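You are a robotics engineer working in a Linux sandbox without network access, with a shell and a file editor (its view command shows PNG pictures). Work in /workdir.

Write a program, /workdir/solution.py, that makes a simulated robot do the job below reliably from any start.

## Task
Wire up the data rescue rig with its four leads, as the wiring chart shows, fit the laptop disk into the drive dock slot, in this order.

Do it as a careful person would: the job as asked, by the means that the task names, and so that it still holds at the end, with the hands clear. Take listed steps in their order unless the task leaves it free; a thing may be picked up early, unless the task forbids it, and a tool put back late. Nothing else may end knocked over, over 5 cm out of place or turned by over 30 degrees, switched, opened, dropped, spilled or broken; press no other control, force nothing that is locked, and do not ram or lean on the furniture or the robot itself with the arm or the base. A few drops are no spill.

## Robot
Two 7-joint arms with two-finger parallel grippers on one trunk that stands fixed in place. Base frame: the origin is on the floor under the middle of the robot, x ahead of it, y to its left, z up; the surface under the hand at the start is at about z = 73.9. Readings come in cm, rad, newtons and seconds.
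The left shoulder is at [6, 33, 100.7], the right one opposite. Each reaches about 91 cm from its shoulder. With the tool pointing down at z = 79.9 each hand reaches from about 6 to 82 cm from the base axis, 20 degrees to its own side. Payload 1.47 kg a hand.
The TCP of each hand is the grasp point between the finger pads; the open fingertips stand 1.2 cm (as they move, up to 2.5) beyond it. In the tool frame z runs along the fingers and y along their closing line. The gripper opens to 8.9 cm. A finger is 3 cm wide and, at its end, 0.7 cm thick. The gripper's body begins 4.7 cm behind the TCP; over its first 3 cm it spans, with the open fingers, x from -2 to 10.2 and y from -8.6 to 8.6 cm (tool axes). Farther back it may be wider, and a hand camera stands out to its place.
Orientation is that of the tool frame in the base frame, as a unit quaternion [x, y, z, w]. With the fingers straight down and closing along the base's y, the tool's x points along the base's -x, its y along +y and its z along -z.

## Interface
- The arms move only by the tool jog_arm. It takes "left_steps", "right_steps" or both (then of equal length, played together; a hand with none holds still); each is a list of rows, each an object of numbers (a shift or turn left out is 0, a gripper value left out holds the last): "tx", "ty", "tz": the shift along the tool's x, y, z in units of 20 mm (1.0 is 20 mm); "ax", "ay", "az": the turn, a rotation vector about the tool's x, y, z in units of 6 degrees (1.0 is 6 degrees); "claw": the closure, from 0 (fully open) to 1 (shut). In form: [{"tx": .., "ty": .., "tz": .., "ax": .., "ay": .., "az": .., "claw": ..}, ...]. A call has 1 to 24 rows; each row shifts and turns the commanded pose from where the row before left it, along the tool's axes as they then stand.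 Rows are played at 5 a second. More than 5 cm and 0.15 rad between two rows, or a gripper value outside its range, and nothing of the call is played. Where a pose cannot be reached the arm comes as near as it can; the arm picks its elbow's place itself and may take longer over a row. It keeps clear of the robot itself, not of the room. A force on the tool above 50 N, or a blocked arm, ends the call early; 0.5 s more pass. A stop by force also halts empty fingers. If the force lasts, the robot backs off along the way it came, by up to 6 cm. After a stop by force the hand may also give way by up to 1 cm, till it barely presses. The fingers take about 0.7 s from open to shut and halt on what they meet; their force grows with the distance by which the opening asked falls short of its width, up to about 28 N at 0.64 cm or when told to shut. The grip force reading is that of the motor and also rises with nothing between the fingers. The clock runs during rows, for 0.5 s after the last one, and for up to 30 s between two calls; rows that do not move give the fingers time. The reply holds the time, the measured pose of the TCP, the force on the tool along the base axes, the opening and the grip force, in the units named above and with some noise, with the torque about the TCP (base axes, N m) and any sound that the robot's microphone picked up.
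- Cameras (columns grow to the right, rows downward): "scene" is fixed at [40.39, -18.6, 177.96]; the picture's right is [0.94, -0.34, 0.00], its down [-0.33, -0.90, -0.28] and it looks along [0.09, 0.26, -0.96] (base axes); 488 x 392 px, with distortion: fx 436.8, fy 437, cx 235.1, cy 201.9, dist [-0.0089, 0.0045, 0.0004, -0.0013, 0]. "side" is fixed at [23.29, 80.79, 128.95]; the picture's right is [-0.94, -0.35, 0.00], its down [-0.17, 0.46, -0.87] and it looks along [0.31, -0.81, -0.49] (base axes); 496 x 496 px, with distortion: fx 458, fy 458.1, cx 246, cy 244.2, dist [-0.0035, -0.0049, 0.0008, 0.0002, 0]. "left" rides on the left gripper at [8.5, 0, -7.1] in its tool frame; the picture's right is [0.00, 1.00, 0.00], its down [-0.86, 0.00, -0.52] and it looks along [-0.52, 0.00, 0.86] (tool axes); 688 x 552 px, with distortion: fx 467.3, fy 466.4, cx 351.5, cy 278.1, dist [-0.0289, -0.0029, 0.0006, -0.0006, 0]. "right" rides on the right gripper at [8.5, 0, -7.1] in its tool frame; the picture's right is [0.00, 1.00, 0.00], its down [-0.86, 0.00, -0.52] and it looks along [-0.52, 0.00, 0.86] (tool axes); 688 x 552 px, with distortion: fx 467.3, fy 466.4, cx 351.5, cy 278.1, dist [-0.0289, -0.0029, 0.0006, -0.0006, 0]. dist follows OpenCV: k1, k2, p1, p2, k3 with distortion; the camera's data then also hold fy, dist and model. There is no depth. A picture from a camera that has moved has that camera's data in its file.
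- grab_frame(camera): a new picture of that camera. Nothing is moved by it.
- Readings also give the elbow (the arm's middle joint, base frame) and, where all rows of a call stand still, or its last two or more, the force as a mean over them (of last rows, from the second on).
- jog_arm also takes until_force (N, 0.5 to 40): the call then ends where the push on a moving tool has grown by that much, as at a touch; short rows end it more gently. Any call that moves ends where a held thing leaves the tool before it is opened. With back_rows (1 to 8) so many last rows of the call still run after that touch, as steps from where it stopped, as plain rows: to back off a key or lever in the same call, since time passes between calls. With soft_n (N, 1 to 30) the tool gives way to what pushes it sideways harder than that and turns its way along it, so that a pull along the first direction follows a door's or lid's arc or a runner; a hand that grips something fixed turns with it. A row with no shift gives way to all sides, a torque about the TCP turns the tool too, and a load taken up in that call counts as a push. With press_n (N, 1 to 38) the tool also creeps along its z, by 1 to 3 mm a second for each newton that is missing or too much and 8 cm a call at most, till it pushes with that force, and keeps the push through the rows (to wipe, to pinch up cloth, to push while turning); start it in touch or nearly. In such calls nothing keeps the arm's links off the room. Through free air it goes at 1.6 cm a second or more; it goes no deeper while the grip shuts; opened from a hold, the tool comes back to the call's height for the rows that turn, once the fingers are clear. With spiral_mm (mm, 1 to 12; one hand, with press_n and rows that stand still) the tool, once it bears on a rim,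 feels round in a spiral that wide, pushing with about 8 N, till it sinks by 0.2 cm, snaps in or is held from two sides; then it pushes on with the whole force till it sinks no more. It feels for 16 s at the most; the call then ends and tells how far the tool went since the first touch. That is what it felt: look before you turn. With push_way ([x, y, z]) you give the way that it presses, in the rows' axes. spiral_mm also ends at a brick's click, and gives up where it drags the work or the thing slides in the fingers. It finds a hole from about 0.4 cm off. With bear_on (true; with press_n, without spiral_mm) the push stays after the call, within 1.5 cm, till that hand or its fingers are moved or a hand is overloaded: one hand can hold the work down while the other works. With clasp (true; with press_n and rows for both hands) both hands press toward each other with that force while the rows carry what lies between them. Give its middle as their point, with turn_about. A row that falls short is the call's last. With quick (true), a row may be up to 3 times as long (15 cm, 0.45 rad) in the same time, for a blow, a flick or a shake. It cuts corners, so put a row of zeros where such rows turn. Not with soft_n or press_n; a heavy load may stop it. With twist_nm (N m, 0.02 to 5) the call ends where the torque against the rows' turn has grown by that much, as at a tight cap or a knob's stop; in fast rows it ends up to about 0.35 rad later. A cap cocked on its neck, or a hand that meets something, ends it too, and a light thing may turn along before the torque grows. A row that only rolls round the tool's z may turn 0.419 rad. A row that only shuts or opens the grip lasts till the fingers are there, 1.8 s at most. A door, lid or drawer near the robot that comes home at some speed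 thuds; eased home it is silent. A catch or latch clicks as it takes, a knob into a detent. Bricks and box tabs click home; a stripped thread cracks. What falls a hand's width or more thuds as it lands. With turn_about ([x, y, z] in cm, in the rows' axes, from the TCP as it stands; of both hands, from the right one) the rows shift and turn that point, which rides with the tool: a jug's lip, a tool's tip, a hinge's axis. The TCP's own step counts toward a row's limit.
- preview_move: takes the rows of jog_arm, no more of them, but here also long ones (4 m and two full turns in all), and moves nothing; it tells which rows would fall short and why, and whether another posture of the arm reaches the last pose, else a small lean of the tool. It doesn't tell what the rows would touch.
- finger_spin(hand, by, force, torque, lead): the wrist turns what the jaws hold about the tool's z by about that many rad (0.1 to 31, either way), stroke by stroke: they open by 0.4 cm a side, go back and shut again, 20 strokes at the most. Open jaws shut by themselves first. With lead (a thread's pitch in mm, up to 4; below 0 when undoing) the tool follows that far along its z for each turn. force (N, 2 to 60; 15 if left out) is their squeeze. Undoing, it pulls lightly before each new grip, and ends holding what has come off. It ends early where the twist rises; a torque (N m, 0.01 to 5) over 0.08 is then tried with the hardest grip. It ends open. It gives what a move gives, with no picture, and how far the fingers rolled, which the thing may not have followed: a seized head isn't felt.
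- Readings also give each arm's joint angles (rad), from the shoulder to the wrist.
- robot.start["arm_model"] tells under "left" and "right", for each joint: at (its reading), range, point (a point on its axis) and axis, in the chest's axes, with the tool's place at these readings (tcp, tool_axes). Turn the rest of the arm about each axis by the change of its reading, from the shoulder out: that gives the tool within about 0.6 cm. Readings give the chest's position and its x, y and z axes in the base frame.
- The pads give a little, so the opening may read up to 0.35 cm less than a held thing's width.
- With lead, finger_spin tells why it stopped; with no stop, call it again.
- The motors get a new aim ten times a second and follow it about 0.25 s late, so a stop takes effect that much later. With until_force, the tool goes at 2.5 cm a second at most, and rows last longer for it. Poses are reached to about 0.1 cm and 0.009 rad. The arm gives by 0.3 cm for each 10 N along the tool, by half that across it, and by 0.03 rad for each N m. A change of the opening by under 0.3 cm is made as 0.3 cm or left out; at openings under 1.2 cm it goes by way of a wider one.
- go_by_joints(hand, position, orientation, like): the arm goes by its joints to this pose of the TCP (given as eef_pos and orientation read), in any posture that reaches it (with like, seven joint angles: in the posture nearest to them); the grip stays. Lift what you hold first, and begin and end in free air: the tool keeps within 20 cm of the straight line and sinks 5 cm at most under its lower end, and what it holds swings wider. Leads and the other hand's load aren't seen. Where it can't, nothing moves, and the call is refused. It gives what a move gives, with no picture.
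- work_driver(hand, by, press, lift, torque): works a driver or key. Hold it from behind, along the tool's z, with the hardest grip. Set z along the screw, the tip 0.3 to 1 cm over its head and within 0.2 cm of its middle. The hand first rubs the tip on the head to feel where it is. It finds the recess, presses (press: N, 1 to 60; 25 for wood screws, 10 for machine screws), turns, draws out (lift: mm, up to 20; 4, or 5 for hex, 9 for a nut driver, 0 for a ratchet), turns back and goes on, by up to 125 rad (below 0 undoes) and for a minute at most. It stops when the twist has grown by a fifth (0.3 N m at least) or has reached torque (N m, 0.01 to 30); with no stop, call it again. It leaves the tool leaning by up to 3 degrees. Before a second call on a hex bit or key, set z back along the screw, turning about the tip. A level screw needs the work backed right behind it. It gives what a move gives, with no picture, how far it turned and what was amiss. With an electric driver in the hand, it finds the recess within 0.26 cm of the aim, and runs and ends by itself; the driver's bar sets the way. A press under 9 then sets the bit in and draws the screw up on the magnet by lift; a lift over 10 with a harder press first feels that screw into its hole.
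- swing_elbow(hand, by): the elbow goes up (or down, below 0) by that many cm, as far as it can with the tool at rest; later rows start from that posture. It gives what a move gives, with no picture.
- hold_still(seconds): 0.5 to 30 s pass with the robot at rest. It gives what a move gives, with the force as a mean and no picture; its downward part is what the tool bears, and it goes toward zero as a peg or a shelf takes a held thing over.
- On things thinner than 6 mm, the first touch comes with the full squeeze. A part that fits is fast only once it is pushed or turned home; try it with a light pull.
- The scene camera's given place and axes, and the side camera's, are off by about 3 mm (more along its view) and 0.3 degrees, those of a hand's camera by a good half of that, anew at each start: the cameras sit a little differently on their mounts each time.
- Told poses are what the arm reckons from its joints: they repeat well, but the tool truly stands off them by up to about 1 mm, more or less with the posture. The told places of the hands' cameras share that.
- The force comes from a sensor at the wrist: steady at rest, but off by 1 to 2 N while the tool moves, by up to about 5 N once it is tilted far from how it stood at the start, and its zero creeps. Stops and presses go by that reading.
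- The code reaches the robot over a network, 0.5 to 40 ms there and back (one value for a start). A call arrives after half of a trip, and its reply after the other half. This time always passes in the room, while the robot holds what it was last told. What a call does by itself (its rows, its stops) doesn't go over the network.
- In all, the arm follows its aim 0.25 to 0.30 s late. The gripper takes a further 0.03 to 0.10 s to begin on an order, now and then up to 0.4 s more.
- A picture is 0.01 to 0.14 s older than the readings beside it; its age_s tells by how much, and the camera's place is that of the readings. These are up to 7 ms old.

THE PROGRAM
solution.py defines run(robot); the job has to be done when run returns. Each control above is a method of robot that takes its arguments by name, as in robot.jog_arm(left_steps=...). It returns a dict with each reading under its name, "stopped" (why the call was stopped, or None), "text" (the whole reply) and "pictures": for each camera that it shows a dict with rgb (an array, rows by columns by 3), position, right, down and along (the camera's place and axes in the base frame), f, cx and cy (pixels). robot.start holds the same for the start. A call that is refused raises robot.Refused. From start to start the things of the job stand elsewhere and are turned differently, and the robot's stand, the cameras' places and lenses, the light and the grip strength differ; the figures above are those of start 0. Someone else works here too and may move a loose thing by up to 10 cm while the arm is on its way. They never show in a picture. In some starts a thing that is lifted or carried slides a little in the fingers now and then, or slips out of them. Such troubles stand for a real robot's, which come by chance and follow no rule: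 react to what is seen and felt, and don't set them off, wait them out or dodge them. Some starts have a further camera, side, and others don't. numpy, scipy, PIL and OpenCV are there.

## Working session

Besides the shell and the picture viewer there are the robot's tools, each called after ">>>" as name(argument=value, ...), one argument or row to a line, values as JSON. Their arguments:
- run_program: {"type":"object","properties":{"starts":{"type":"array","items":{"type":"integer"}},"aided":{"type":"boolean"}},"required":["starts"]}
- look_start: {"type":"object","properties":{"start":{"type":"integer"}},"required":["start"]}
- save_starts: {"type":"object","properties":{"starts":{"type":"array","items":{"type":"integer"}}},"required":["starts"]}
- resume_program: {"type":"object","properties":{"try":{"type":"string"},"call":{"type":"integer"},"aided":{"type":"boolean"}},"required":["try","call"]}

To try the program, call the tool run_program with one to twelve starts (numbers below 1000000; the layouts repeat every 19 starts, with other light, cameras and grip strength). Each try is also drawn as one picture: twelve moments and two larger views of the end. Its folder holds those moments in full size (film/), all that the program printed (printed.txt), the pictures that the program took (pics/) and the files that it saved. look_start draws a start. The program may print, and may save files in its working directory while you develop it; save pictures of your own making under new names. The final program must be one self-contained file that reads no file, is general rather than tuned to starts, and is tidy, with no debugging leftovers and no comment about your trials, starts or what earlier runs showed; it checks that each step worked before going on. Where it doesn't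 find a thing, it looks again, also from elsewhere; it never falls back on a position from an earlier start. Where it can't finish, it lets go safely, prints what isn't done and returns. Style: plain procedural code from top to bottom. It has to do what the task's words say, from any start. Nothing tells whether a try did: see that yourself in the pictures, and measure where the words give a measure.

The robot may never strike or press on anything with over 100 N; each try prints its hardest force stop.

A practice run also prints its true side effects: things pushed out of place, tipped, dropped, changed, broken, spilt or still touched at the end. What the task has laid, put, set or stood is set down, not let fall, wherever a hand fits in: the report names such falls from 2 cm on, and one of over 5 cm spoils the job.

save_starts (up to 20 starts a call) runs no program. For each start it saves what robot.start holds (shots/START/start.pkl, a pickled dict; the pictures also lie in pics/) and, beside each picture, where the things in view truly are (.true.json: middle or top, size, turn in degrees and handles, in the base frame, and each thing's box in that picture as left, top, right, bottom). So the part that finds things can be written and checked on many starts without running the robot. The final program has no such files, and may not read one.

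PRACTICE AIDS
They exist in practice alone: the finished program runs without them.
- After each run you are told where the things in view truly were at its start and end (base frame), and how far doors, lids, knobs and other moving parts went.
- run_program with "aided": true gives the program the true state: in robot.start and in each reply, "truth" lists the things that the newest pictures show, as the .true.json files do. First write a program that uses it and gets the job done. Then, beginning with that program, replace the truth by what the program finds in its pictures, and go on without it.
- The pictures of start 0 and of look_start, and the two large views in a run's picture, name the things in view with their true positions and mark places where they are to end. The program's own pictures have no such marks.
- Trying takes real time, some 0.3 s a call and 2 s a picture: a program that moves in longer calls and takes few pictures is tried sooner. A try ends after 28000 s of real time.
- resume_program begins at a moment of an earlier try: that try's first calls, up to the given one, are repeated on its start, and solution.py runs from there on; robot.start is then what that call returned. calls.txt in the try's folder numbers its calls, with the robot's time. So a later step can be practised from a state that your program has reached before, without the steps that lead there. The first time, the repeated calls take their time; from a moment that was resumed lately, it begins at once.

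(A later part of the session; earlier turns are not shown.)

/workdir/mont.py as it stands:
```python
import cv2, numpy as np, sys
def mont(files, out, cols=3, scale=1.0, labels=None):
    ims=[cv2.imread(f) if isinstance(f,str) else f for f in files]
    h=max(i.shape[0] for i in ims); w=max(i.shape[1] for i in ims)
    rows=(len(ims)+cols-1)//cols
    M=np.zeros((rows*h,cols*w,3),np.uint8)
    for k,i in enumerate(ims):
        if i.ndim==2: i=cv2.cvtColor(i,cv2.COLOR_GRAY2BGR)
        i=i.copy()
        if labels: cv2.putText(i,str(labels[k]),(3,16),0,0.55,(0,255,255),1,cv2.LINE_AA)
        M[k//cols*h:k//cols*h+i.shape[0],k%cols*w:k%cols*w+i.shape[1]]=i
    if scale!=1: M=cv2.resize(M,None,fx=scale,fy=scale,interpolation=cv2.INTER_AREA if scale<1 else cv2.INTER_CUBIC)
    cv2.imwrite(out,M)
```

View /workdir/v/a.png

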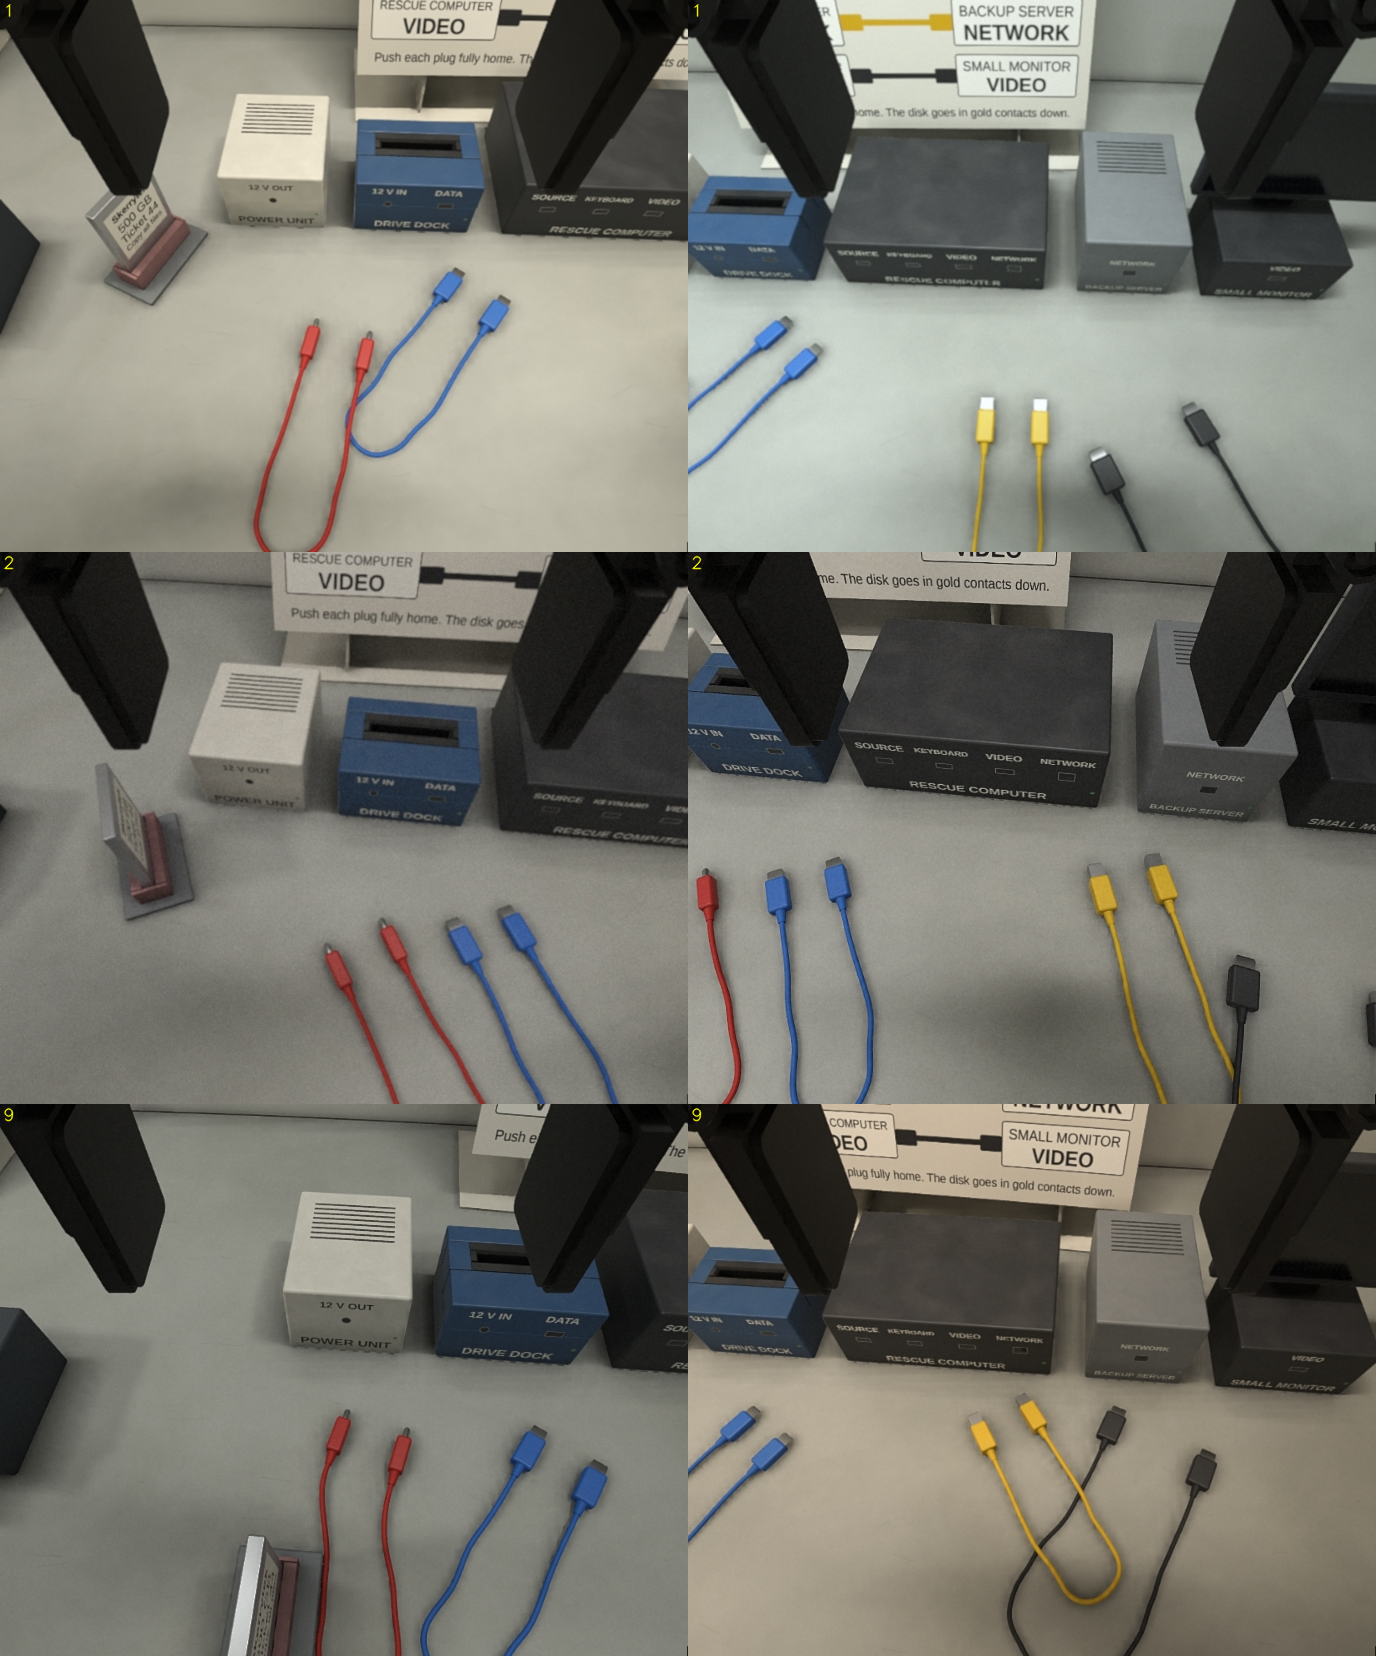

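```bash
cd /workdir; python3 -c "
import pickle,json,glob
import numpy as np
for i in range(20):
    d=pickle.load(open(f'shots/{i}/start.pkl','rb'))
    T={}
    for f in glob.glob(f'shots/{i}/pics/*.true.json'):
        for t in json.load(open(f))['things']:
            T[(t['name'],tuple(t.get('centre',t.get('top'))))]=t
    P=d['pictures']
    print(i,'L',np.round(d['left_eef_pos']),'R',np.round(d['right_eef_pos']),'chest',d['chest position'][2],'f',P['left']['f'],P['left']['rgb'].shape[:2],'side' in P)
    s=''
    for (n,c),t in sorted(T.items()):
        if 'lead' in n or 'stand' in n: continue
        s+=f'{n[:3]}({c[0]:.0f},{c[1]:.0f},{t[\"yaw\"]+(90 if \"plug\" in n else 0):.0f}) '
        if 'slot' in n: s+=f'z{c[2]} '
    print('   ',s)
print(set(k[0] for k in T))
"
```

```text
0 L [ 39.  25. 111.] R [ 38.  -8. 110.] chest 100.7 f 467.3 (552, 688) True
    bla(47,-16,10) bla(48,-26,10) blu(52,8,19) blu(54,3,20) dri(67,23,-89) z78.3 lap(43,41,-14) red(47,32,26) red(49,28,26) yel(54,-8,-25) yel(58,-4,-28) 
1 L [ 38.   9. 107.] R [ 41. -28. 112.] chest 100.72 f 467.3 (552, 688) True
    bla(39,-35,24) bla(43,-44,24) blu(49,-6,-38) blu(52,-2,-38) dri(64,1,-92) z78.2 lap(56,28,-26) red(45,7,-14) red(47,12,-14) yel(43,-29,-2) yel(43,-24,-2) 
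2 L [ 45.  11. 105.] R [ 42. -20. 103.] chest 100.69 f 467.3 (552, 688) True
    bla(38,-46,-16) bla(41,-36,-17) blu(48,0,21) blu(50,-4,21) dri(66,4,-96) z78.4 lap(56,28,19) red(46,11,25) red(48,6,23) yel(49,-26,11) yel(50,-31,11) 
3 L [ 42.  21. 103.] R [ 37. -13. 111.] chest 100.7 f 467.3 (552, 688) True
    bla(38,-34,-21) bla(42,-25,-22) blu(52,13,12) blu(53,8,12) dri(66,12,-94) z78.4 lap(57,40,24) red(49,20,-37) red(52,24,-37) ret(51,58,-94) yel(49,-2,7) yel(50,-7,7) 
4 L [ 44.  15. 102.] R [ 44. -15. 103.] chest 100.71 f 467.3 (552, 688) True
    bla(52,-30,37) bla(58,-38,37) blu(55,-8,-10) blu(56,-3,-10) dri(65,11,-85) z79.1 lap(40,34,-24) red(48,17,-21) red(50,22,-21) ret(42,54,-85) yel(55,-22,-19) yel(57,-17,-19) 
5 L [ 43.  18. 108.] R [ 41. -21. 102.] chest 100.7 f 467.3 (552, 688) True
    bla(48,-36,1) bla(48,-46,1) blu(49,-4,12) blu(50,-9,12) dri(64,9,-94) z79.0 lap(38,29,-22) red(52,22,10) red(53,17,10) ret(48,54,-94) yel(48,-22,2) yel(48,-27,2) 
6 L [ 42.  18. 103.] R [ 37. -14. 108.] chest 100.71 f 467.3 (552, 688) True
    bla(46,-34,-11) bla(48,-24,-11) blu(54,-3,-41) blu(57,1,-41) dri(72,13,-97) z79.2 lap(51,39,5) red(58,27,8) red(59,22,8) yel(56,-18,-1) yel(56,-13,-2) 
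7 L [ 44.  15. 101.] R [ 37. -13. 111.] chest 100.71 f 467.3 (552, 688) True
    bla(56,-28,29) bla(61,-36,29) blu(62,13,24) blu(64,8,24) dri(74,12,-84) z78.6 lap(50,32,35) red(50,7,0) red(50,12,0) ret(50,54,-84) yel(64,-13,34) yel(67,-17,34) 
8 L [ 41.  22. 106.] R [ 38. -10. 107.] chest 100.69 f 467.3 (552, 688) True
    bla(51,-36,-3) bla(52,-26,-3) blu(49,12,29) blu(52,7,29) dri(67,14,-91) z78.0 lap(49,37,18) red(56,14,-4) red(57,19,-4) yel(54,-22,-8) yel(54,-17,-8) 
9 L [ 43.  32. 102.] R [ 37. -12. 109.] chest 100.7 f 467.3 (552, 688) True
    bla(44,-28,-28) bla(48,-20,-27) blu(46,13,-36) blu(48,17,-36) dri(62,17,-95) z78.8 lap(36,36,-5) red(48,27,-19) red(50,32,-19) ret(47,63,-95) yel(48,-7,26) yel(50,-12,29) 
10 L [ 34.  20. 112.] R [ 45.  -9. 104.] chest 100.7 f 467.3 (552, 688) True
    bla(39,-26,21) bla(42,-35,21) blu(52,12,20) blu(54,7,20) dri(64,16,-92) z78.3 lap(45,42,28) red(51,28,7) red(52,23,7) wir(83,1,-87) yel(48,-19,-23) yel(50,-14,-23) 
11 L [ 40.  23. 110.] R [ 45. -12. 106.] chest 100.7 f 467.3 (552, 688) True
    bla(51,-38,-27) bla(55,-29,-27) blu(53,8,17) blu(55,3,17) dri(70,16,-92) z78.5 lap(56,38,-1) red(52,21,12) red(53,16,12) yel(46,-9,-28) yel(48,-5,-30) 
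12 L [ 40.  23. 107.] R [ 38.  -8. 109.] chest 100.7 f 467.3 (552, 688) True
    bla(50,-22,17) bla(53,-32,17) blu(49,17,33) blu(52,13,33) dri(65,18,-84) z78.4 lap(52,44,17) red(53,30,3) red(53,25,3) yel(56,-14,-13) yel(57,-9,-13) 
13 L [ 34.  20. 112.] R [ 38.  -9. 107.] chest 100.69 f 467.3 (552, 688) True
    bla(46,-35,-40) bla(52,-27,-39) blu(64,11,6) blu(64,6,6) dri(74,13,-97) z78.7 lap(59,33,-16) red(54,18,-13) red(55,23,-13) yel(58,-20,-18) yel(60,-16,-20) 
14 L [ 41.  22. 106.] R [ 41. -21. 109.] chest 100.68 f 467.3 (552, 688) True
    bla(53,-32,30) bla(58,-41,30) blu(58,-1,-14) blu(60,4,-14) dri(73,10,-93) z79.2 lap(50,33,-1) red(58,27,4) red(59,22,4) ret(55,56,-93) yel(56,-17,30) yel(58,-21,30) 
15 L [ 43.  25. 110.] R [ 38.  -8. 108.] chest 100.7 f 467.3 (552, 688) True
    bla(41,-20,19) bla(44,-29,19) blu(52,13,11) blu(53,8,11) dri(64,20,-90) z78.2 lap(47,40,-24) red(42,21,-38) red(45,25,-38) yel(42,-6,-10) yel(43,-1,-10) 
16 L [ 40.  23. 104.] R [ 37. -12. 108.] chest 100.7 f 467.3 (552, 688) True
    bla(55,-22,1) bla(55,-32,1) blu(52,1,-20) blu(53,6,-20) dri(68,16,-92) z77.5 lap(54,41,-16) red(52,28,29) red(55,24,29) yel(50,-4,2) yel(50,-9,2) 
17 L [ 48.  24. 102.] R [ 36. -16. 110.] chest 100.7 f 467.3 (552, 688) True
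    bla(39,-30,33) bla(45,-38,33) blu(53,-6,-30) blu(56,-2,-30) dri(67,10,-91) z77.9 lab(54,54,-91) lap(50,34,12) red(52,24,9) red(53,19,9) yel(50,-16,-37) yel(54,-12,-37) 
18 L [ 40.  23. 109.] R [ 44. -15. 105.] chest 100.69 f 467.3 (552, 688) True
    bla(40,-29,-16) bla(43,-19,-16) blu(56,1,-11) blu(57,6,-11) dri(70,9,-97) z77.5 lap(50,31,-44) red(59,21,-22) red(61,26,-22) yel(53,-11,-1) yel(54,-6,-2) 
19 L [ 40.  24. 106.] R [ 46.  -4. 111.] chest 100.67 f 467.3 (552, 688) True
    bla(47,-16,10) bla(48,-26,10) blu(52,8,19) blu(54,3,20) dri(67,23,-89) z78.0 lap(43,41,-14) red(47,32,26) red(49,28,26) yel(54,-8,-25) yel(58,-4,-28) 
{'yellow network lead', 'red power lead', 'blue data lead', 'black video lead', 'blue data plug', 'black video plug', 'drive dock slot', 'drive stand', 'red power plug', 'laptop disk', 'yellow network plug'}
```

```bash
cd /workdir; cat > lib0.py <<'E'
import numpy as np, cv2, time, pickle
from scipy.spatial.transform import Rotation as Rot

def tool_axes(yaw=0.0, tilt=0.0):
    t=np.radians(tilt)
    R=np.array([[-np.cos(t),0,np.sin(t)],[0,1,0],[-np.sin(t),0,-np.cos(t)]])
    return Rot.from_euler('z',yaw,degrees=True).as_matrix()@R
S={}
def note(r):
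    S['r']=r
    return r
def pose(h):
    r=S['r']
    return np.array(r[h+'_eef_pos']),Rot.from_quat(r[h+'_orientation']).as_matrix()
def rows_between(p0,R0,p1,R1,step=4.0,turn=0.14,claw=None):
    rv=Rot.from_matrix(R0.T@R1).as_rotvec()
    n=max(1,int(np.ceil(np.linalg.norm(p1-p0)/step)),int(np.ceil(np.linalg.norm(rv)/turn)))
    rows=[];R=R0
    for i in range(n):
        d=R.T@(p1-p0)/n/2; a=np.degrees(rv/n)/6
        row=dict(tx=float(d[0]),ty=float(d[1]),tz=float(d[2]),ax=float(a[0]),ay=float(a[1]),az=float(a[2]))
        if claw is not None: row['claw']=claw
        rows.append(row); R=R@Rot.from_rotvec(rv/n).as_matrix()
    return rows
def move(robot,h,p,R,step=4.0,claw=None,**kw):
    p=np.array(p,float)
    p0,R0=pose(h)
    rows=rows_between(p0,R0,p,R,step,claw=claw)
    for i in range(0,len(rows),24):
        r=note(robot.jog_arm(**{h+'_steps':rows[i:i+24]},**kw))
        if r['stopped']: break
    q,Q=pose(h)
    print('move',h,np.round(p,2),'err',np.round(q-p,2),np.round(np.degrees(Rot.from_matrix(Q@R.T).as_rotvec()),2),'F',r[h+'_ft_force'],'w',r[h+'_grip_width'],r['stopped'],r['clock'])
    return r
E
cat lib0.py > solution.py; cat >> solution.py <<'E'
def run(robot):
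    note(robot.start)
    t=time.time()
    r=move(robot,'left',[54,34,84],tool_axes(0,25))
    print(r['text'],list(r.keys()),list(r['pictures'].keys()),time.time()-t)
    t=time.time()
    r=robot.grab_frame(camera='left'); print(r['text'],list(r.keys()),time.time()-t)
    for y in (23,12):
        move(robot,'left',[56,y,83],tool_axes(0,25)); robot.grab_frame(camera='left')
    move(robot,'left',[60,23,92],tool_axes(0,0))
    move(robot,'left',[72,23,88],tool_axes(0,-10)); robot.grab_frame(camera='left')
    move(robot,'left',[54,28,92],tool_axes(0,0))
    move(robot,'left',[53,28,79],tool_axes(0,0)); robot.grab_frame(camera='left');robot.grab_frame(camera='side')
    move(robot,'left',[56,6,80],tool_axes(20,0)); robot.grab_frame(camera='left')
    move(robot,'left',[43,30,92],tool_axes(76,0)); 
    move(robot,'left',[43,38,90],tool_axes(76,0)); robot.grab_frame(camera='left')
    for y in (2,-9,-21):
        move(robot,'right',[56,y,83],tool_axes(0,25)); robot.grab_frame(camera='right')
    move(robot,'right',[58,-7,81],tool_axes(0,0)); robot.grab_frame(camera='right')
    move(robot,'right',[50,-16,79],tool_axes(10,0)); r=robot.grab_frame(camera='right')
    print(r.get('truth'))
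    move(robot,'right',[50,-16,90],tool_axes(10,0))
    for c in (0.25,0.5,0.7,0.8,0.9,1.0):
        r=note(robot.jog_arm(right_steps=[{'claw':c}])); print(c,r['right_grip_width'],r['right_grasp_force'],r['clock'],r['right_eef_pos'])
        robot.grab_frame(camera='right')
E
```

```text
(no output)
```

>>> run_program(
  starts=[0],
  aided=true,
)

```text
start 0: the program ran to its end; ended at 37 s after 41 calls; force stops 0; side effects: none; picture: runs/002_start0/film.png
truly, at the start (base frame, cm): red power lead middle [38.6, 25.1, 74.2]; red power plug middle [47.1, 32.0, 74.5], turned -64.0 degrees; red power plug middle [49.3, 27.5, 74.5], turned -64.0 degrees; blue data lead middle [42.6, 2.2, 74.3]; blue data plug middle [51.8, 8.0, 74.4], turned -71.0 degrees; blue data plug middle [53.5, 3.3, 74.4], turned -70.0 degrees; yellow network lead middle [46.4, -0.9, 74.2]; yellow network plug middle [57.5, -3.9, 74.6], turned -118.0 degrees; yellow network plug middle [54.2, -8.3, 74.6], turned -115.0 degrees; black video lead middle [34.6, -23.2, 74.1]; black video plug middle [46.8, -16.0, 74.4], turned -80.0 degrees; black video plug middle [48.5, -25.8, 74.4], turned -80.0 degrees; laptop disk middle [43.0, 40.7, 79.6], turned -14.0 degrees; drive dock slot top [67.4, 23.0, 78.3], turned -89.0 degrees; drive stand middle [43.0, 40.7, 75.3], turned -14.0 degrees
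truly, at the end (base frame, cm): red power lead middle [38.6, 25.1, 74.2]; red power plug middle [47.1, 32.0, 74.5], turned -64.0 degrees; red power plug middle [49.3, 27.5, 74.5], turned -64.0 degrees; blue data lead middle [42.6, 2.2, 74.3]; blue data plug middle [51.8, 8.0, 74.4], turned -71.0 degrees; blue data plug middle [53.5, 3.3, 74.4], turned -70.0 degrees; yellow network lead middle [46.4, -0.9, 74.2]; yellow network plug middle [57.5, -3.9, 74.6], turned -118.0 degrees; yellow network plug middle [54.2, -8.3, 74.6], turned -115.0 degrees; black video lead middle [34.6, -23.2, 74.1]; black video plug middle [46.8, -16.0, 74.4], turned -80.0 degrees; black video plug middle [48.5, -25.8, 74.4], turned -80.0 degrees; laptop disk middle [43.0, 40.7, 79.6], turned -14.0 degrees; drive dock slot top [67.4, 23.0, 78.3], turned -89.0 degrees; drive stand middle [43.0, 40.7, 75.3], turned -14.0 degrees; label feeder middle [52.0, 67.2, 77.6], turned -89.0 degrees
[34.7, 20.8, 74.1]], 'top_z': 74.5}, {'name': 'red power plug', 'centre': [47.1, 32.0, 74.5], 'size': [1.2, 1.2, 4.0], 'yaw': -64.0, 'tilt': 90, 'foot_top_z': [73.9, 75.1]}, {'name': 'red power plug', 'centre': [49.3, 27.5, 74.5], 'size': [1.2, 1.2, 4.0], 'yaw': -64.0, 'tilt': 90, 'foot_top_z': [73.9, 75.1]}, {'name': 'blue data lead', 'centre': [42.6, 2.2, 74.3], 'corners': [[50.9, 2.4, 74.4], [49.2, 7.1, 74.4], [35.9, 1.9, 74.1], [37.1, -1.1, 74.3]], 'top_z': 74.5}, {'name': 'blue data plug', 'centre': [51.8, 8.0, 74.4], 'size': [1.7, 1.0, 3.9], 'yaw': -71.0, 'tilt': 90, 'foot_top_z': [73.9, 74.9]}, {'name': 'blue data plug', 'centre': [53.5, 3.3, 74.4], 'size': [1.7, 1.0, 3.9], 'yaw': -70.0, 'tilt': 89, 'foot_top_z': [73.9, 74.9]}, {'name': 'yellow network lead', 'centre': [46.4, -0.9, 74.2], 'corners':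 [[54.9, -2.5, 74.6], [42.3, 3.9, 74.1], [40.2, 0.0, 74.1], [51.6, -7.0, 74.6]], 'top_z': 74.7}, {'name': 'yellow network plug', 'centre': [57.5, -3.9, 74.6], 'size': [1.6, 1.4, 4.3], 'yaw': -118.0, 'tilt': 90, 'foot_top_z': [73.9, 75.3]}, {'name': 'yellow network plug', 'centre': [54.2, -8.3, 74.6], 'size': [1.6, 1.4, 4.3], 'yaw': -115.0, 'tilt': 90, 'foot_top_z': [73.9, 75.3]}, {'name': 'black video lead', 'centre': [34.6, -23.2, 74.1], 'corners': [[45.8, -26.3, 74.4], [44.1, -16.4, 74.4], [27.4, -20.3, 74.0], [28.8, -28.1, 74.0]], 'top_z': 74.5}, {'name': 'black video plug', 'centre': [46.8, -16.0, 74.4], 'size': [2.1, 1.1, 3.9], 'yaw': -80.0, 'tilt': 90, 'foot_top_z': [73.9, 75.0]}, {'name': 'black video plug', 'centre': [48.5, -25.8, 74.4], 'size': [2.1, 1.1, 3.9], 'yaw': -80.0, 'tilt': 90, 'foot_top_z': [73.9, 75.0]}, {'name': 'laptop disk', 'centre': [43.0, 40.7, 79.6], 'size': [7.0, 1.0, 10.0], 'yaw': -14.0, 'tilt': 0, 'foot_top_z': [74.6, 84.6]}, {'name': 'drive dock slot', 'top': [67.4, 23.0, 78.3], 'size': [7.1, 1.1], 'yaw': -89.0}, {'name': 'drive stand', 'centre': [43.0, 40.7, 75.3], 'size': [9.6, 6.0, 2.8], 'yaw': -14.0, 'tilt': 0, 'foot_top_z': [73.9, 76.6]}, {'name': 'return label', 'centre': [46.9, 67.0, 81.4], 'size': [8.8, 6.4, 0.0], 'yaw': -89.0, 'tilt': 0, 'foot_top_z': [81.4, 81.5]}]
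move right [ 50. -16.  90.] err [-0.07 -0.04 -0.06] [-0.46 -0.04 -0.24] F [-0.5, -0.1, -0.2] w 8.88 None 31.0
0.25 6.69 0.0 31.9 [49.97, -15.94, 89.97]
0.5 4.47 0.1 32.9 [49.96, -15.95, 89.97]
0.7 2.67 0.0 33.9 [49.96, -15.95, 89.97]
0.8 1.8 0.1 34.9 [49.96, -15.95, 89.97]
0.9 0.81 0.0 36.3 [49.96, -15.94, 89.97]
1.0 0.0 22.5 37.3 [49.96, -15.94, 89.97]
```

```bash
cd /workdir; ls runs/002_start0 runs/002_start0/pics | tr '\n' ' '; cut -c1-420 runs/002_start0/printed.txt | head -64; head -5 runs/002_start0/calls.txt | cut -c1-200
```

```text
runs/002_start0: calls.txt film film.png pics printed.txt solution.py  runs/002_start0/pics: 000_left.json 000_left.png 000_right.json 000_right.png 000_scene.json 000_scene.png 000_side.json 000_side.png 002_left.json 002_left.png 004_left.json 004_left.png 007_left.json 007_left.png 010_left.json 010_left.png 014_left.json 014_left.png 015_side.json 015_side.png 017_left.json 017_left.png 021_left.json 021_left.png 023_right.json 023_right.png 026_right.json 026_right.png 028_right.json 028_right.png 030_right.json 030_right.png 032_right.json 032_right.png 036_right.json 036_right.png 038_right.json 038_right.png 040_right.json 040_right.png 042_right.json 042_right.png 045_right.json 045_right.png 047_right.json 047_right.png move left [54. 34. 84.] err [ 0.01  0.03 -0.04] [-0.02 -0.07  0.11] F [-0.2, -0.9, 0.4] w 8.88 None 3.4
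clock: 3.4
left_eef_pos: [54.01, 34.03, 83.96]
left_orientation: [-0.001, 0.976, 0.0, 0.217]
left_ft_force: [-0.2, -0.9, 0.4]
left_moment: [0.14, -0.01, 0.06]
left_grip_width: 8.88
left_grasp_force: 0.1
left_joint angles: [1.686, -0.464, -1.813, 2.443, -1.253, 0.361, -2.243]
left_elbow: [12.7, 46.59, 126.31]
right_eef_pos: [38.27, -8.15, 110.39]
right_orientation: [0.003, 1.0, 0.0, 0.0]
right_ft_force: [0.0, 0.3, 0.1]
right_moment: [-0.05, 0.0, 0.0]
right_grip_width: 8.88
right_grasp_force: 0.1
right_joint angles: [0.754, -0.234, -0.084, 1.894, -0.019, 1.482, -2.463]
right_elbow: [5.12, -34.5, 130.39]
left joints allow a turn about the tool's z of: [0.873, -6.109]
chest position: [-0.01, -0.0, 100.7]
chest axes: [[1.0, 0.0, 0.0], [0.0, 1.0, 0.0], [0.0, 0.0, 1.0]] ['stopped', 'text', 'clock', 'left_eef_pos', 'left_orientation', 'left_ft_force', 'left_moment', 'left_grip_width', 'left_grasp_force', 'left_joint angles', 'left_elbow', 'right_eef_pos', 'right_orientation', 'right_ft_force', 'right_moment', 'right_grip_width', 'right_grasp_force', 'right_joint angles', 'right_elbow', "left joints allow a turn about the
taken ['stopped', 'text', 'taken', 'truth', 'pictures'] 1.0903892517089844
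move left [56. 23. 83.] err [-0.05 -0.04  0.06] [ 0.06 -0.07  0.25] F [-0.3, -0.9, 0.4] w 8.88 None 4.6
move left [56. 12. 83.] err [-0.02  0.03  0.  ] [ 0.02 -0.07 -0.11] F [-0.4, -1.1, 0.5] w 8.88 None 5.8
move left [60. 23. 92.] err [ 0.03  0.03 -0.02] [-0.11  0.11 -0.23] F [-0.1, 0.0, 0.3] w 8.88 None 7.3
move left [72. 23. 88.] err [-0.13 -0.29 -0.06] [-0.26 -0.02 -0.32] F [0.0, -0.7, 0.1] w 8.88 None 8.9
move left [54. 28. 92.] err [0.2  0.05 0.1 ] [0.34 0.11 0.34] F [0.1, 0.1, 0.2] w 8.88 None 11.5
move left [53. 28. 79.] err [-0.1   0.02 -0.05] [ 0.23 -0.23  0.34] F [0.0, -0.1, 0.1] w 8.88 None 13.7
move left [56.  6. 80.] err [-0.01  0.15  0.09] [-0.02  0.11 -0.55] F [0.0, 0.2, -0.1] w 8.88 None 16.3
move left [43. 30. 92.] err [-0.14 -0.18 -0.05] [-0.16  0.02  0.35] F [0.0, 0.5, -0.1] w 8.88 None 19.3
move left [43. 38. 90.] err [-0.01 -0.03 -0.01] [-0.32  0.04 -0.06] F [-0.1, 0.0, 0.0] w 8.88 None 20.4
move right [56.  2. 83.] err [ 0.08 -0.02  0.07] [-0.11 -0.18 -0.02] F [0.3, -0.2, 1.1] w 8.88 None 23.6
move right [56. -9. 83.] err [-0.06  0.05 -0.1 ] [0.11 0.18 0.02] F [0.3, -0.3, 1.5] w 8.88 None 25.6
move right [ 56. -21.  83.] err [-0.09  0.17  0.03] [0.29 0.18 0.3 ] F [0.0, 0.5, 1.1] w 8.88 None 27.0
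move right [58. -7. 81.] err [ 0.2  -0.2  -0.08] [-0.57 -0.23 -0.34] F [0.0, 0.1, 0.3] w 8.88 None 28.4
move right [ 50. -16.  79.] err [0.   0.09 0.01] [0.68 0.06 0.44] F [0.0, 0.1, 0.3] w 8.88 None 29.8
[{'name': 'red power lead', 'centre': [38.6, 25.1, 74.2], 'corners': [[46.8, 26.3, 74.5], [44.6, 30.8, 74.5], [32.5, 24.4, 74.1], [34.7, 20.8, 74.1]], 'top_z': 74.5}, {'name': 'red power plug', 'centre': [47.1, 32.0, 74.5], 'size': [1.2, 1.2, 4.0], 'yaw': -64.0, 'tilt': 90, 'foot_top_z': [73.9, 75.1]}, {'name': 'red power plug', 'centre': [49.3, 27.5, 74.5], 'size': [1.2, 1.2, 4.0], 'yaw': -64.0, 'tilt': 90, 'foot_to
move right [ 50. -16.  90.] err [-0.07 -0.04 -0.06] [-0.46 -0.04 -0.24] F [-0.5, -0.1, -0.2] w 8.88 None 31.0
0.25 6.69 0.0 31.9 [49.97, -15.94, 89.97]
0.5 4.47 0.1 32.9 [49.96, -15.95, 89.97]
0.7 2.67 0.0 33.9 [49.96, -15.95, 89.97]
0.8 1.8 0.1 34.9 [49.96, -15.95, 89.97]
0.9 0.81 0.0 36.3 [49.96, -15.94, 89.97]
1.0 0.0 22.5 37.3 [49.96, -15.94, 89.97]
1 3.4 s jog_arm
2 3.4 s grab_frame
3 4.6 s jog_arm
4 4.6 s grab_frame
5 5.8 s jog_arm
```

```bash
cd /workdir; python3 -c "
from mont import *
import glob
fs=sorted(glob.glob('runs/002_start0/pics/*.png'))[4:]
g=lambda f:cv2.imread(f)[::-1,::-1] if 'side' not in f else cv2.imread(f)
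a=[f for f in fs if int(f.split('/')[-1][:3]) in (2,4,7,23,26,28)]
mont([g(f) for f in a],'v/a.png',3,labels=[f[-13:] for f in a])
a=[f for f in fs if int(f.split('/')[-1][:3]) in (10,14,15,17,21,30,32,42,47)]
mont([g(f) for f in a],'v/b.png',3,labels=[f[-13:] for f in a])
"
```

```text
(no output)
```

View /workdir/v/a.png

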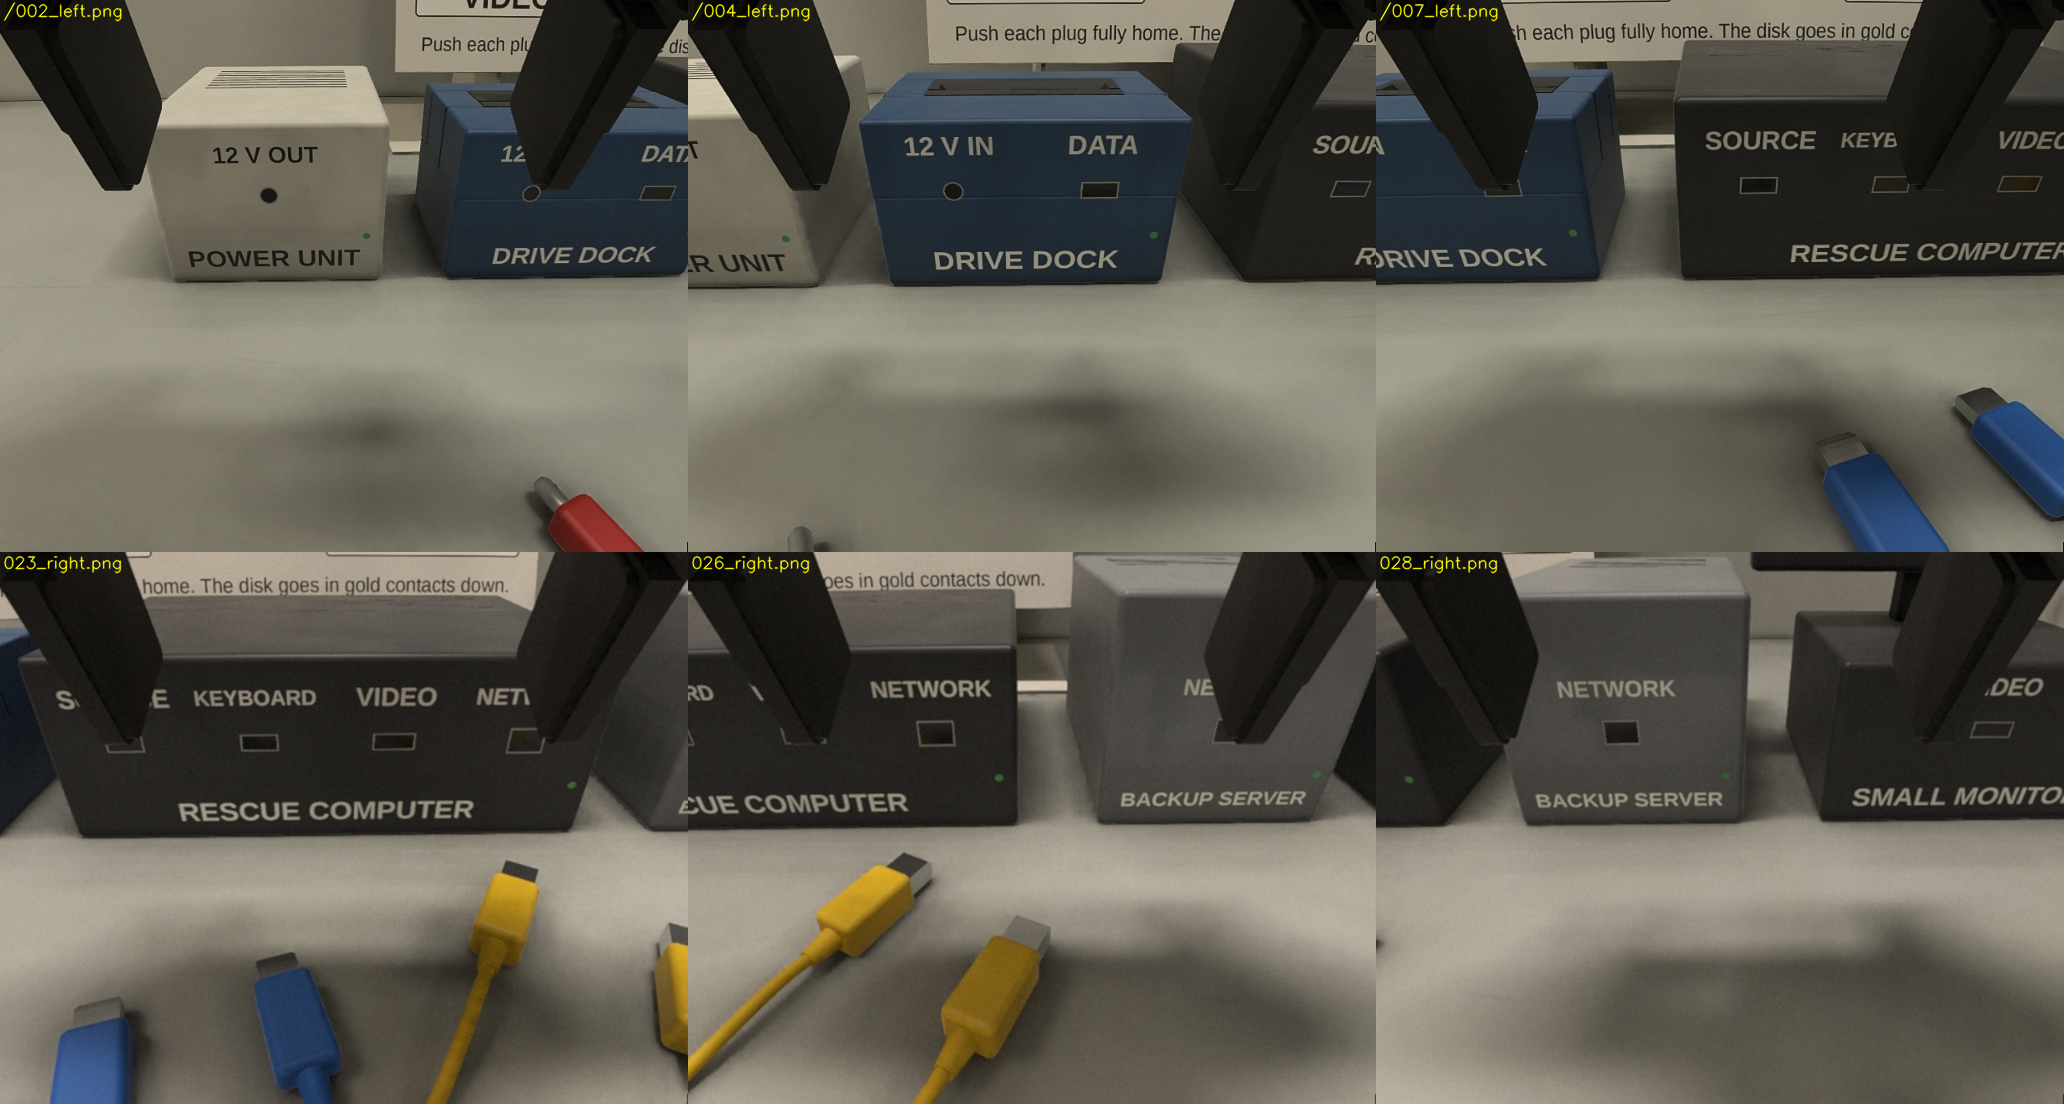

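View /workdir/v/b.png

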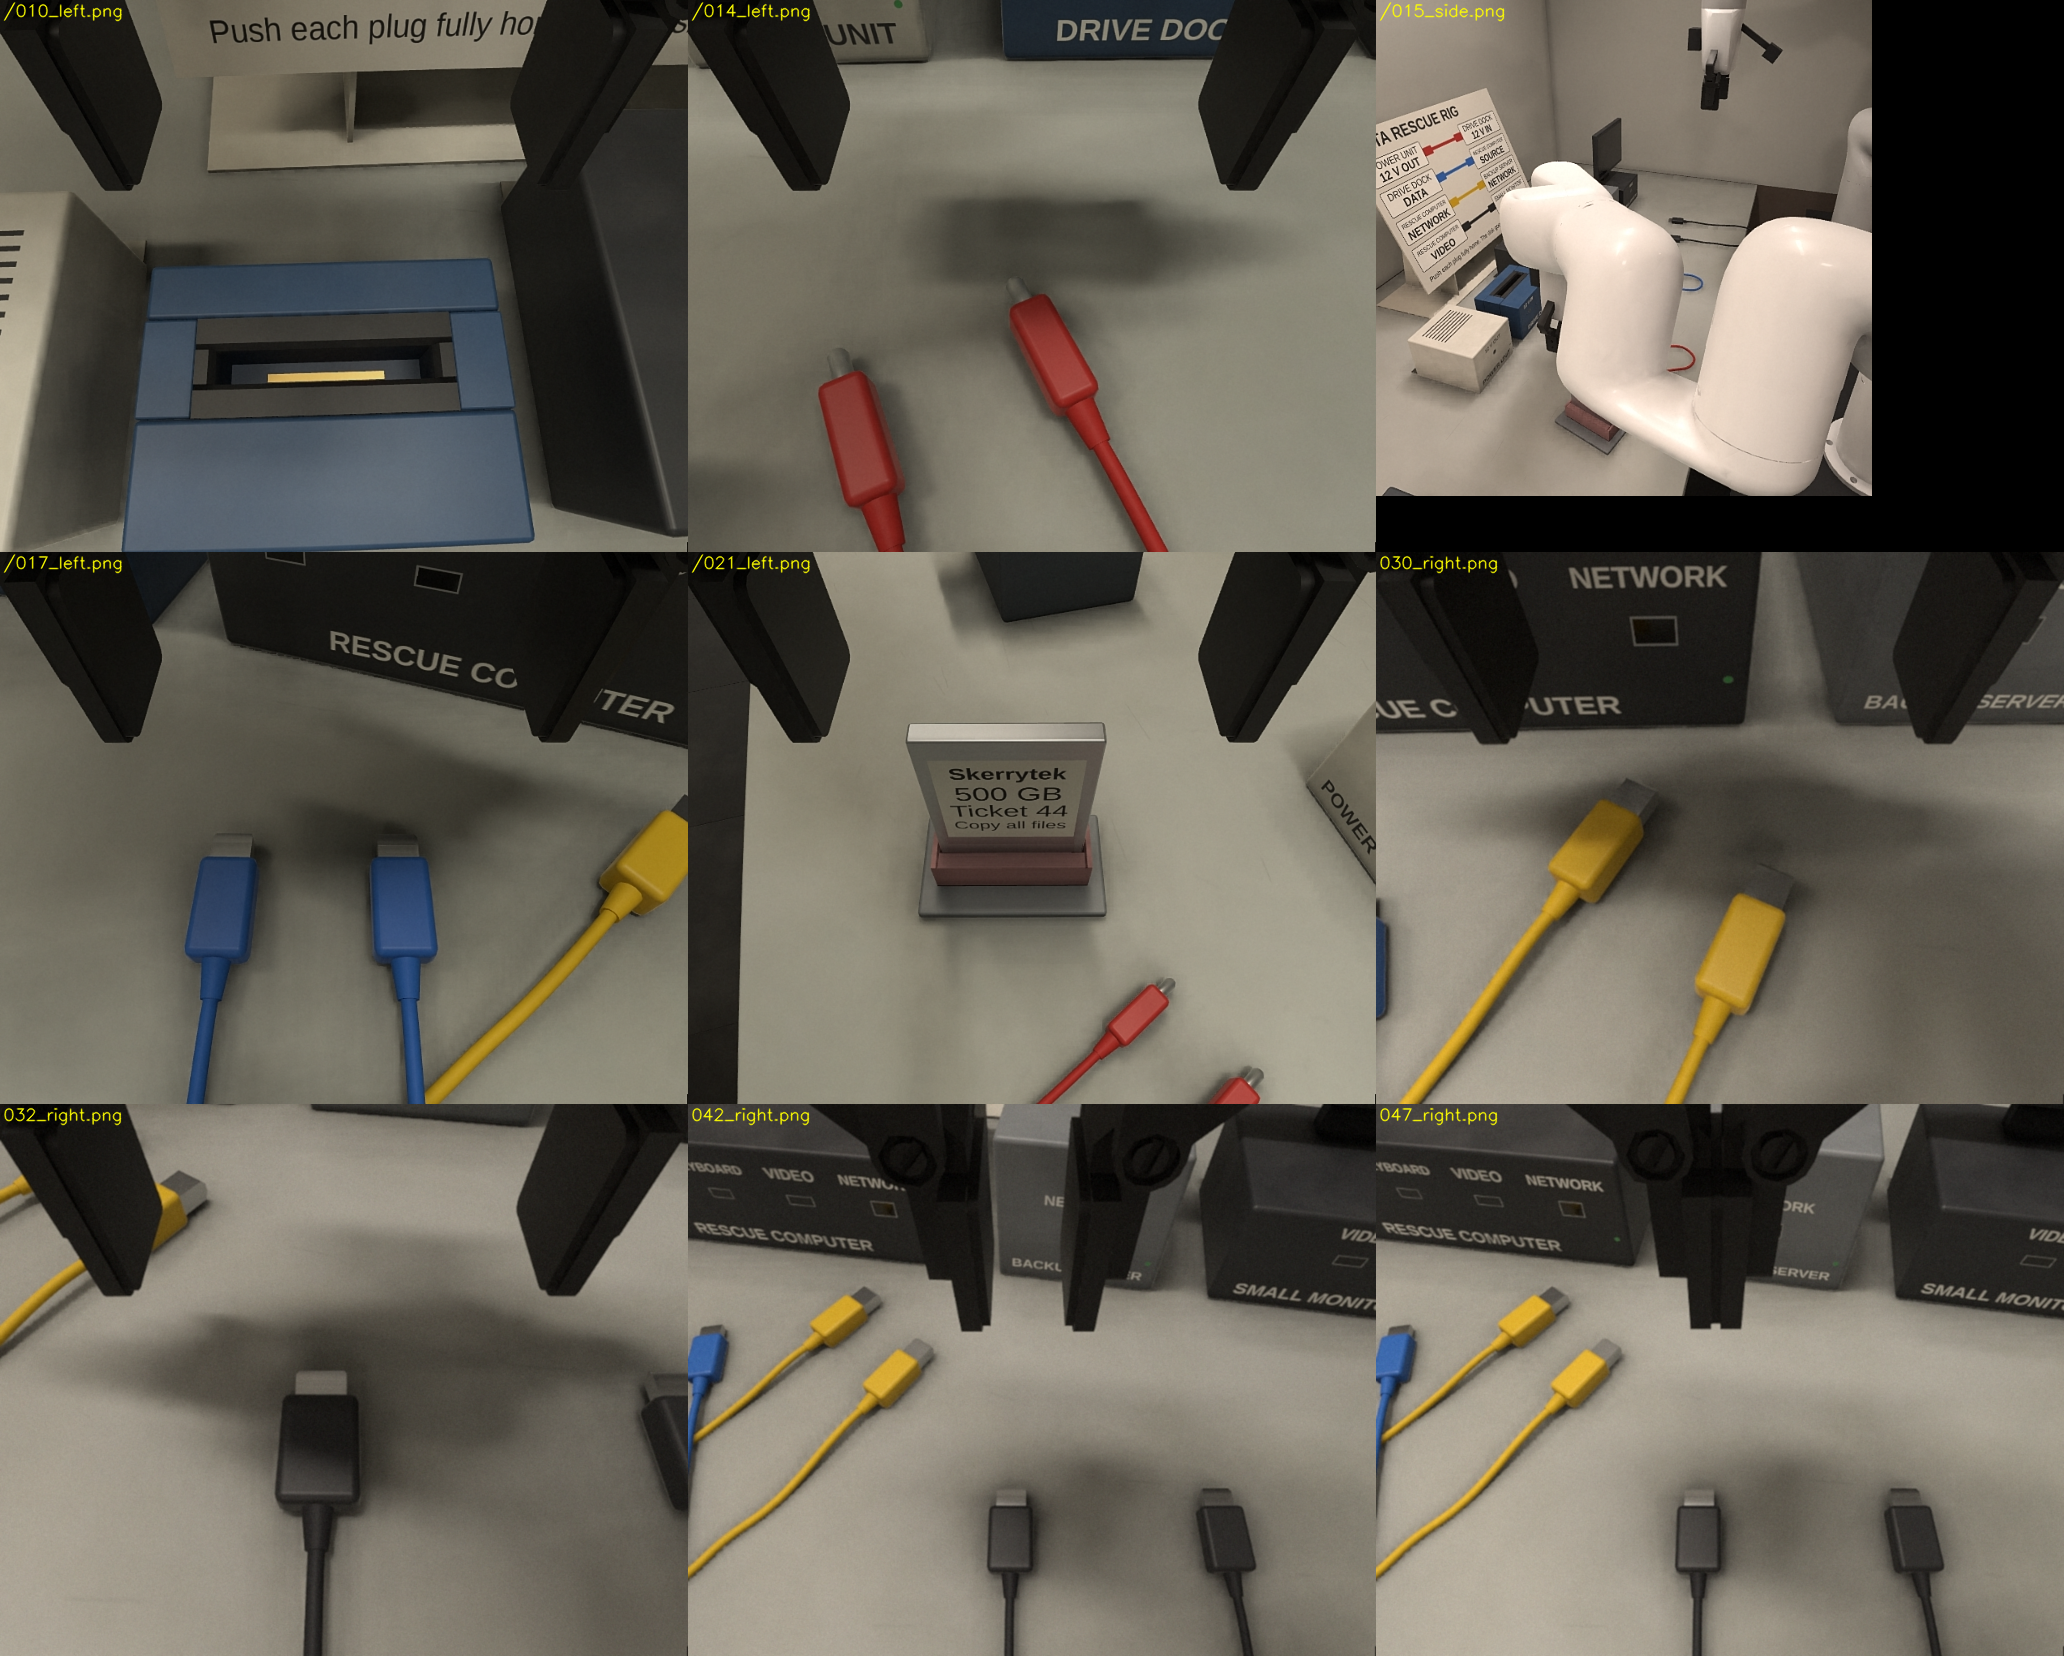

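```bash
cd /workdir; python3 - <<'E'
s=open('lib0.py').read()
s=s.replace("    p0,R0=pose(h)\n    rows=","    p0,R0=S.get(h) or pose(h)\n    rows=").replace("    q,Q=pose(h)\n","    q,Q=pose(h)\n    S[h]=None if r['stopped'] else (p,R)\n")
open('lib0.py','w').write(s)
E
cat lib0.py > solution.py; cat >> solution.py <<'E'
def run(robot):
    note(robot.start)
    g=lambda c:robot.grab_frame(camera=c)
    # look at the right gripper from the side with the left camera
    move(robot,'right',[48,-2,92],tool_axes(0,0),claw=0.82)
    move(robot,'left',[48,16,100],tool_axes(-90,40)); g('left')
    move(robot,'left',[48,24,106],tool_axes(-90,55)); g('left')
    move(robot,'left',[44,24,106],tool_axes(0,0))
    move(robot,'right',[40,-25,100],tool_axes(0,0),claw=0)
    for h,ys in (('left',(37,34,28,23,17,12,6)),('right',(6,2,-4,-10,-16,-20,-26,-31,-35))):
        for y in ys:
            for x,z in ((52,88),(58,82)):
                r=move(robot,h,[x,y,z],tool_axes(0,10)); 
                r=note(robot.hold_still(seconds=0.5)); print(r[h+'_eef_pos'],r[h+'_orientation'],r[h+'_joint angles'],r[h+'_elbow'])
                g(h)
        if h=='left':
            move(robot,h,[45,24,100],tool_axes(0,0))
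    move(robot,'right',[55,-20,105],tool_axes(0,0)); g('right')
    move(robot,'right',[66,-20,105],tool_axes(-80,10)); g('right')
E
```

```text
(no output)
```

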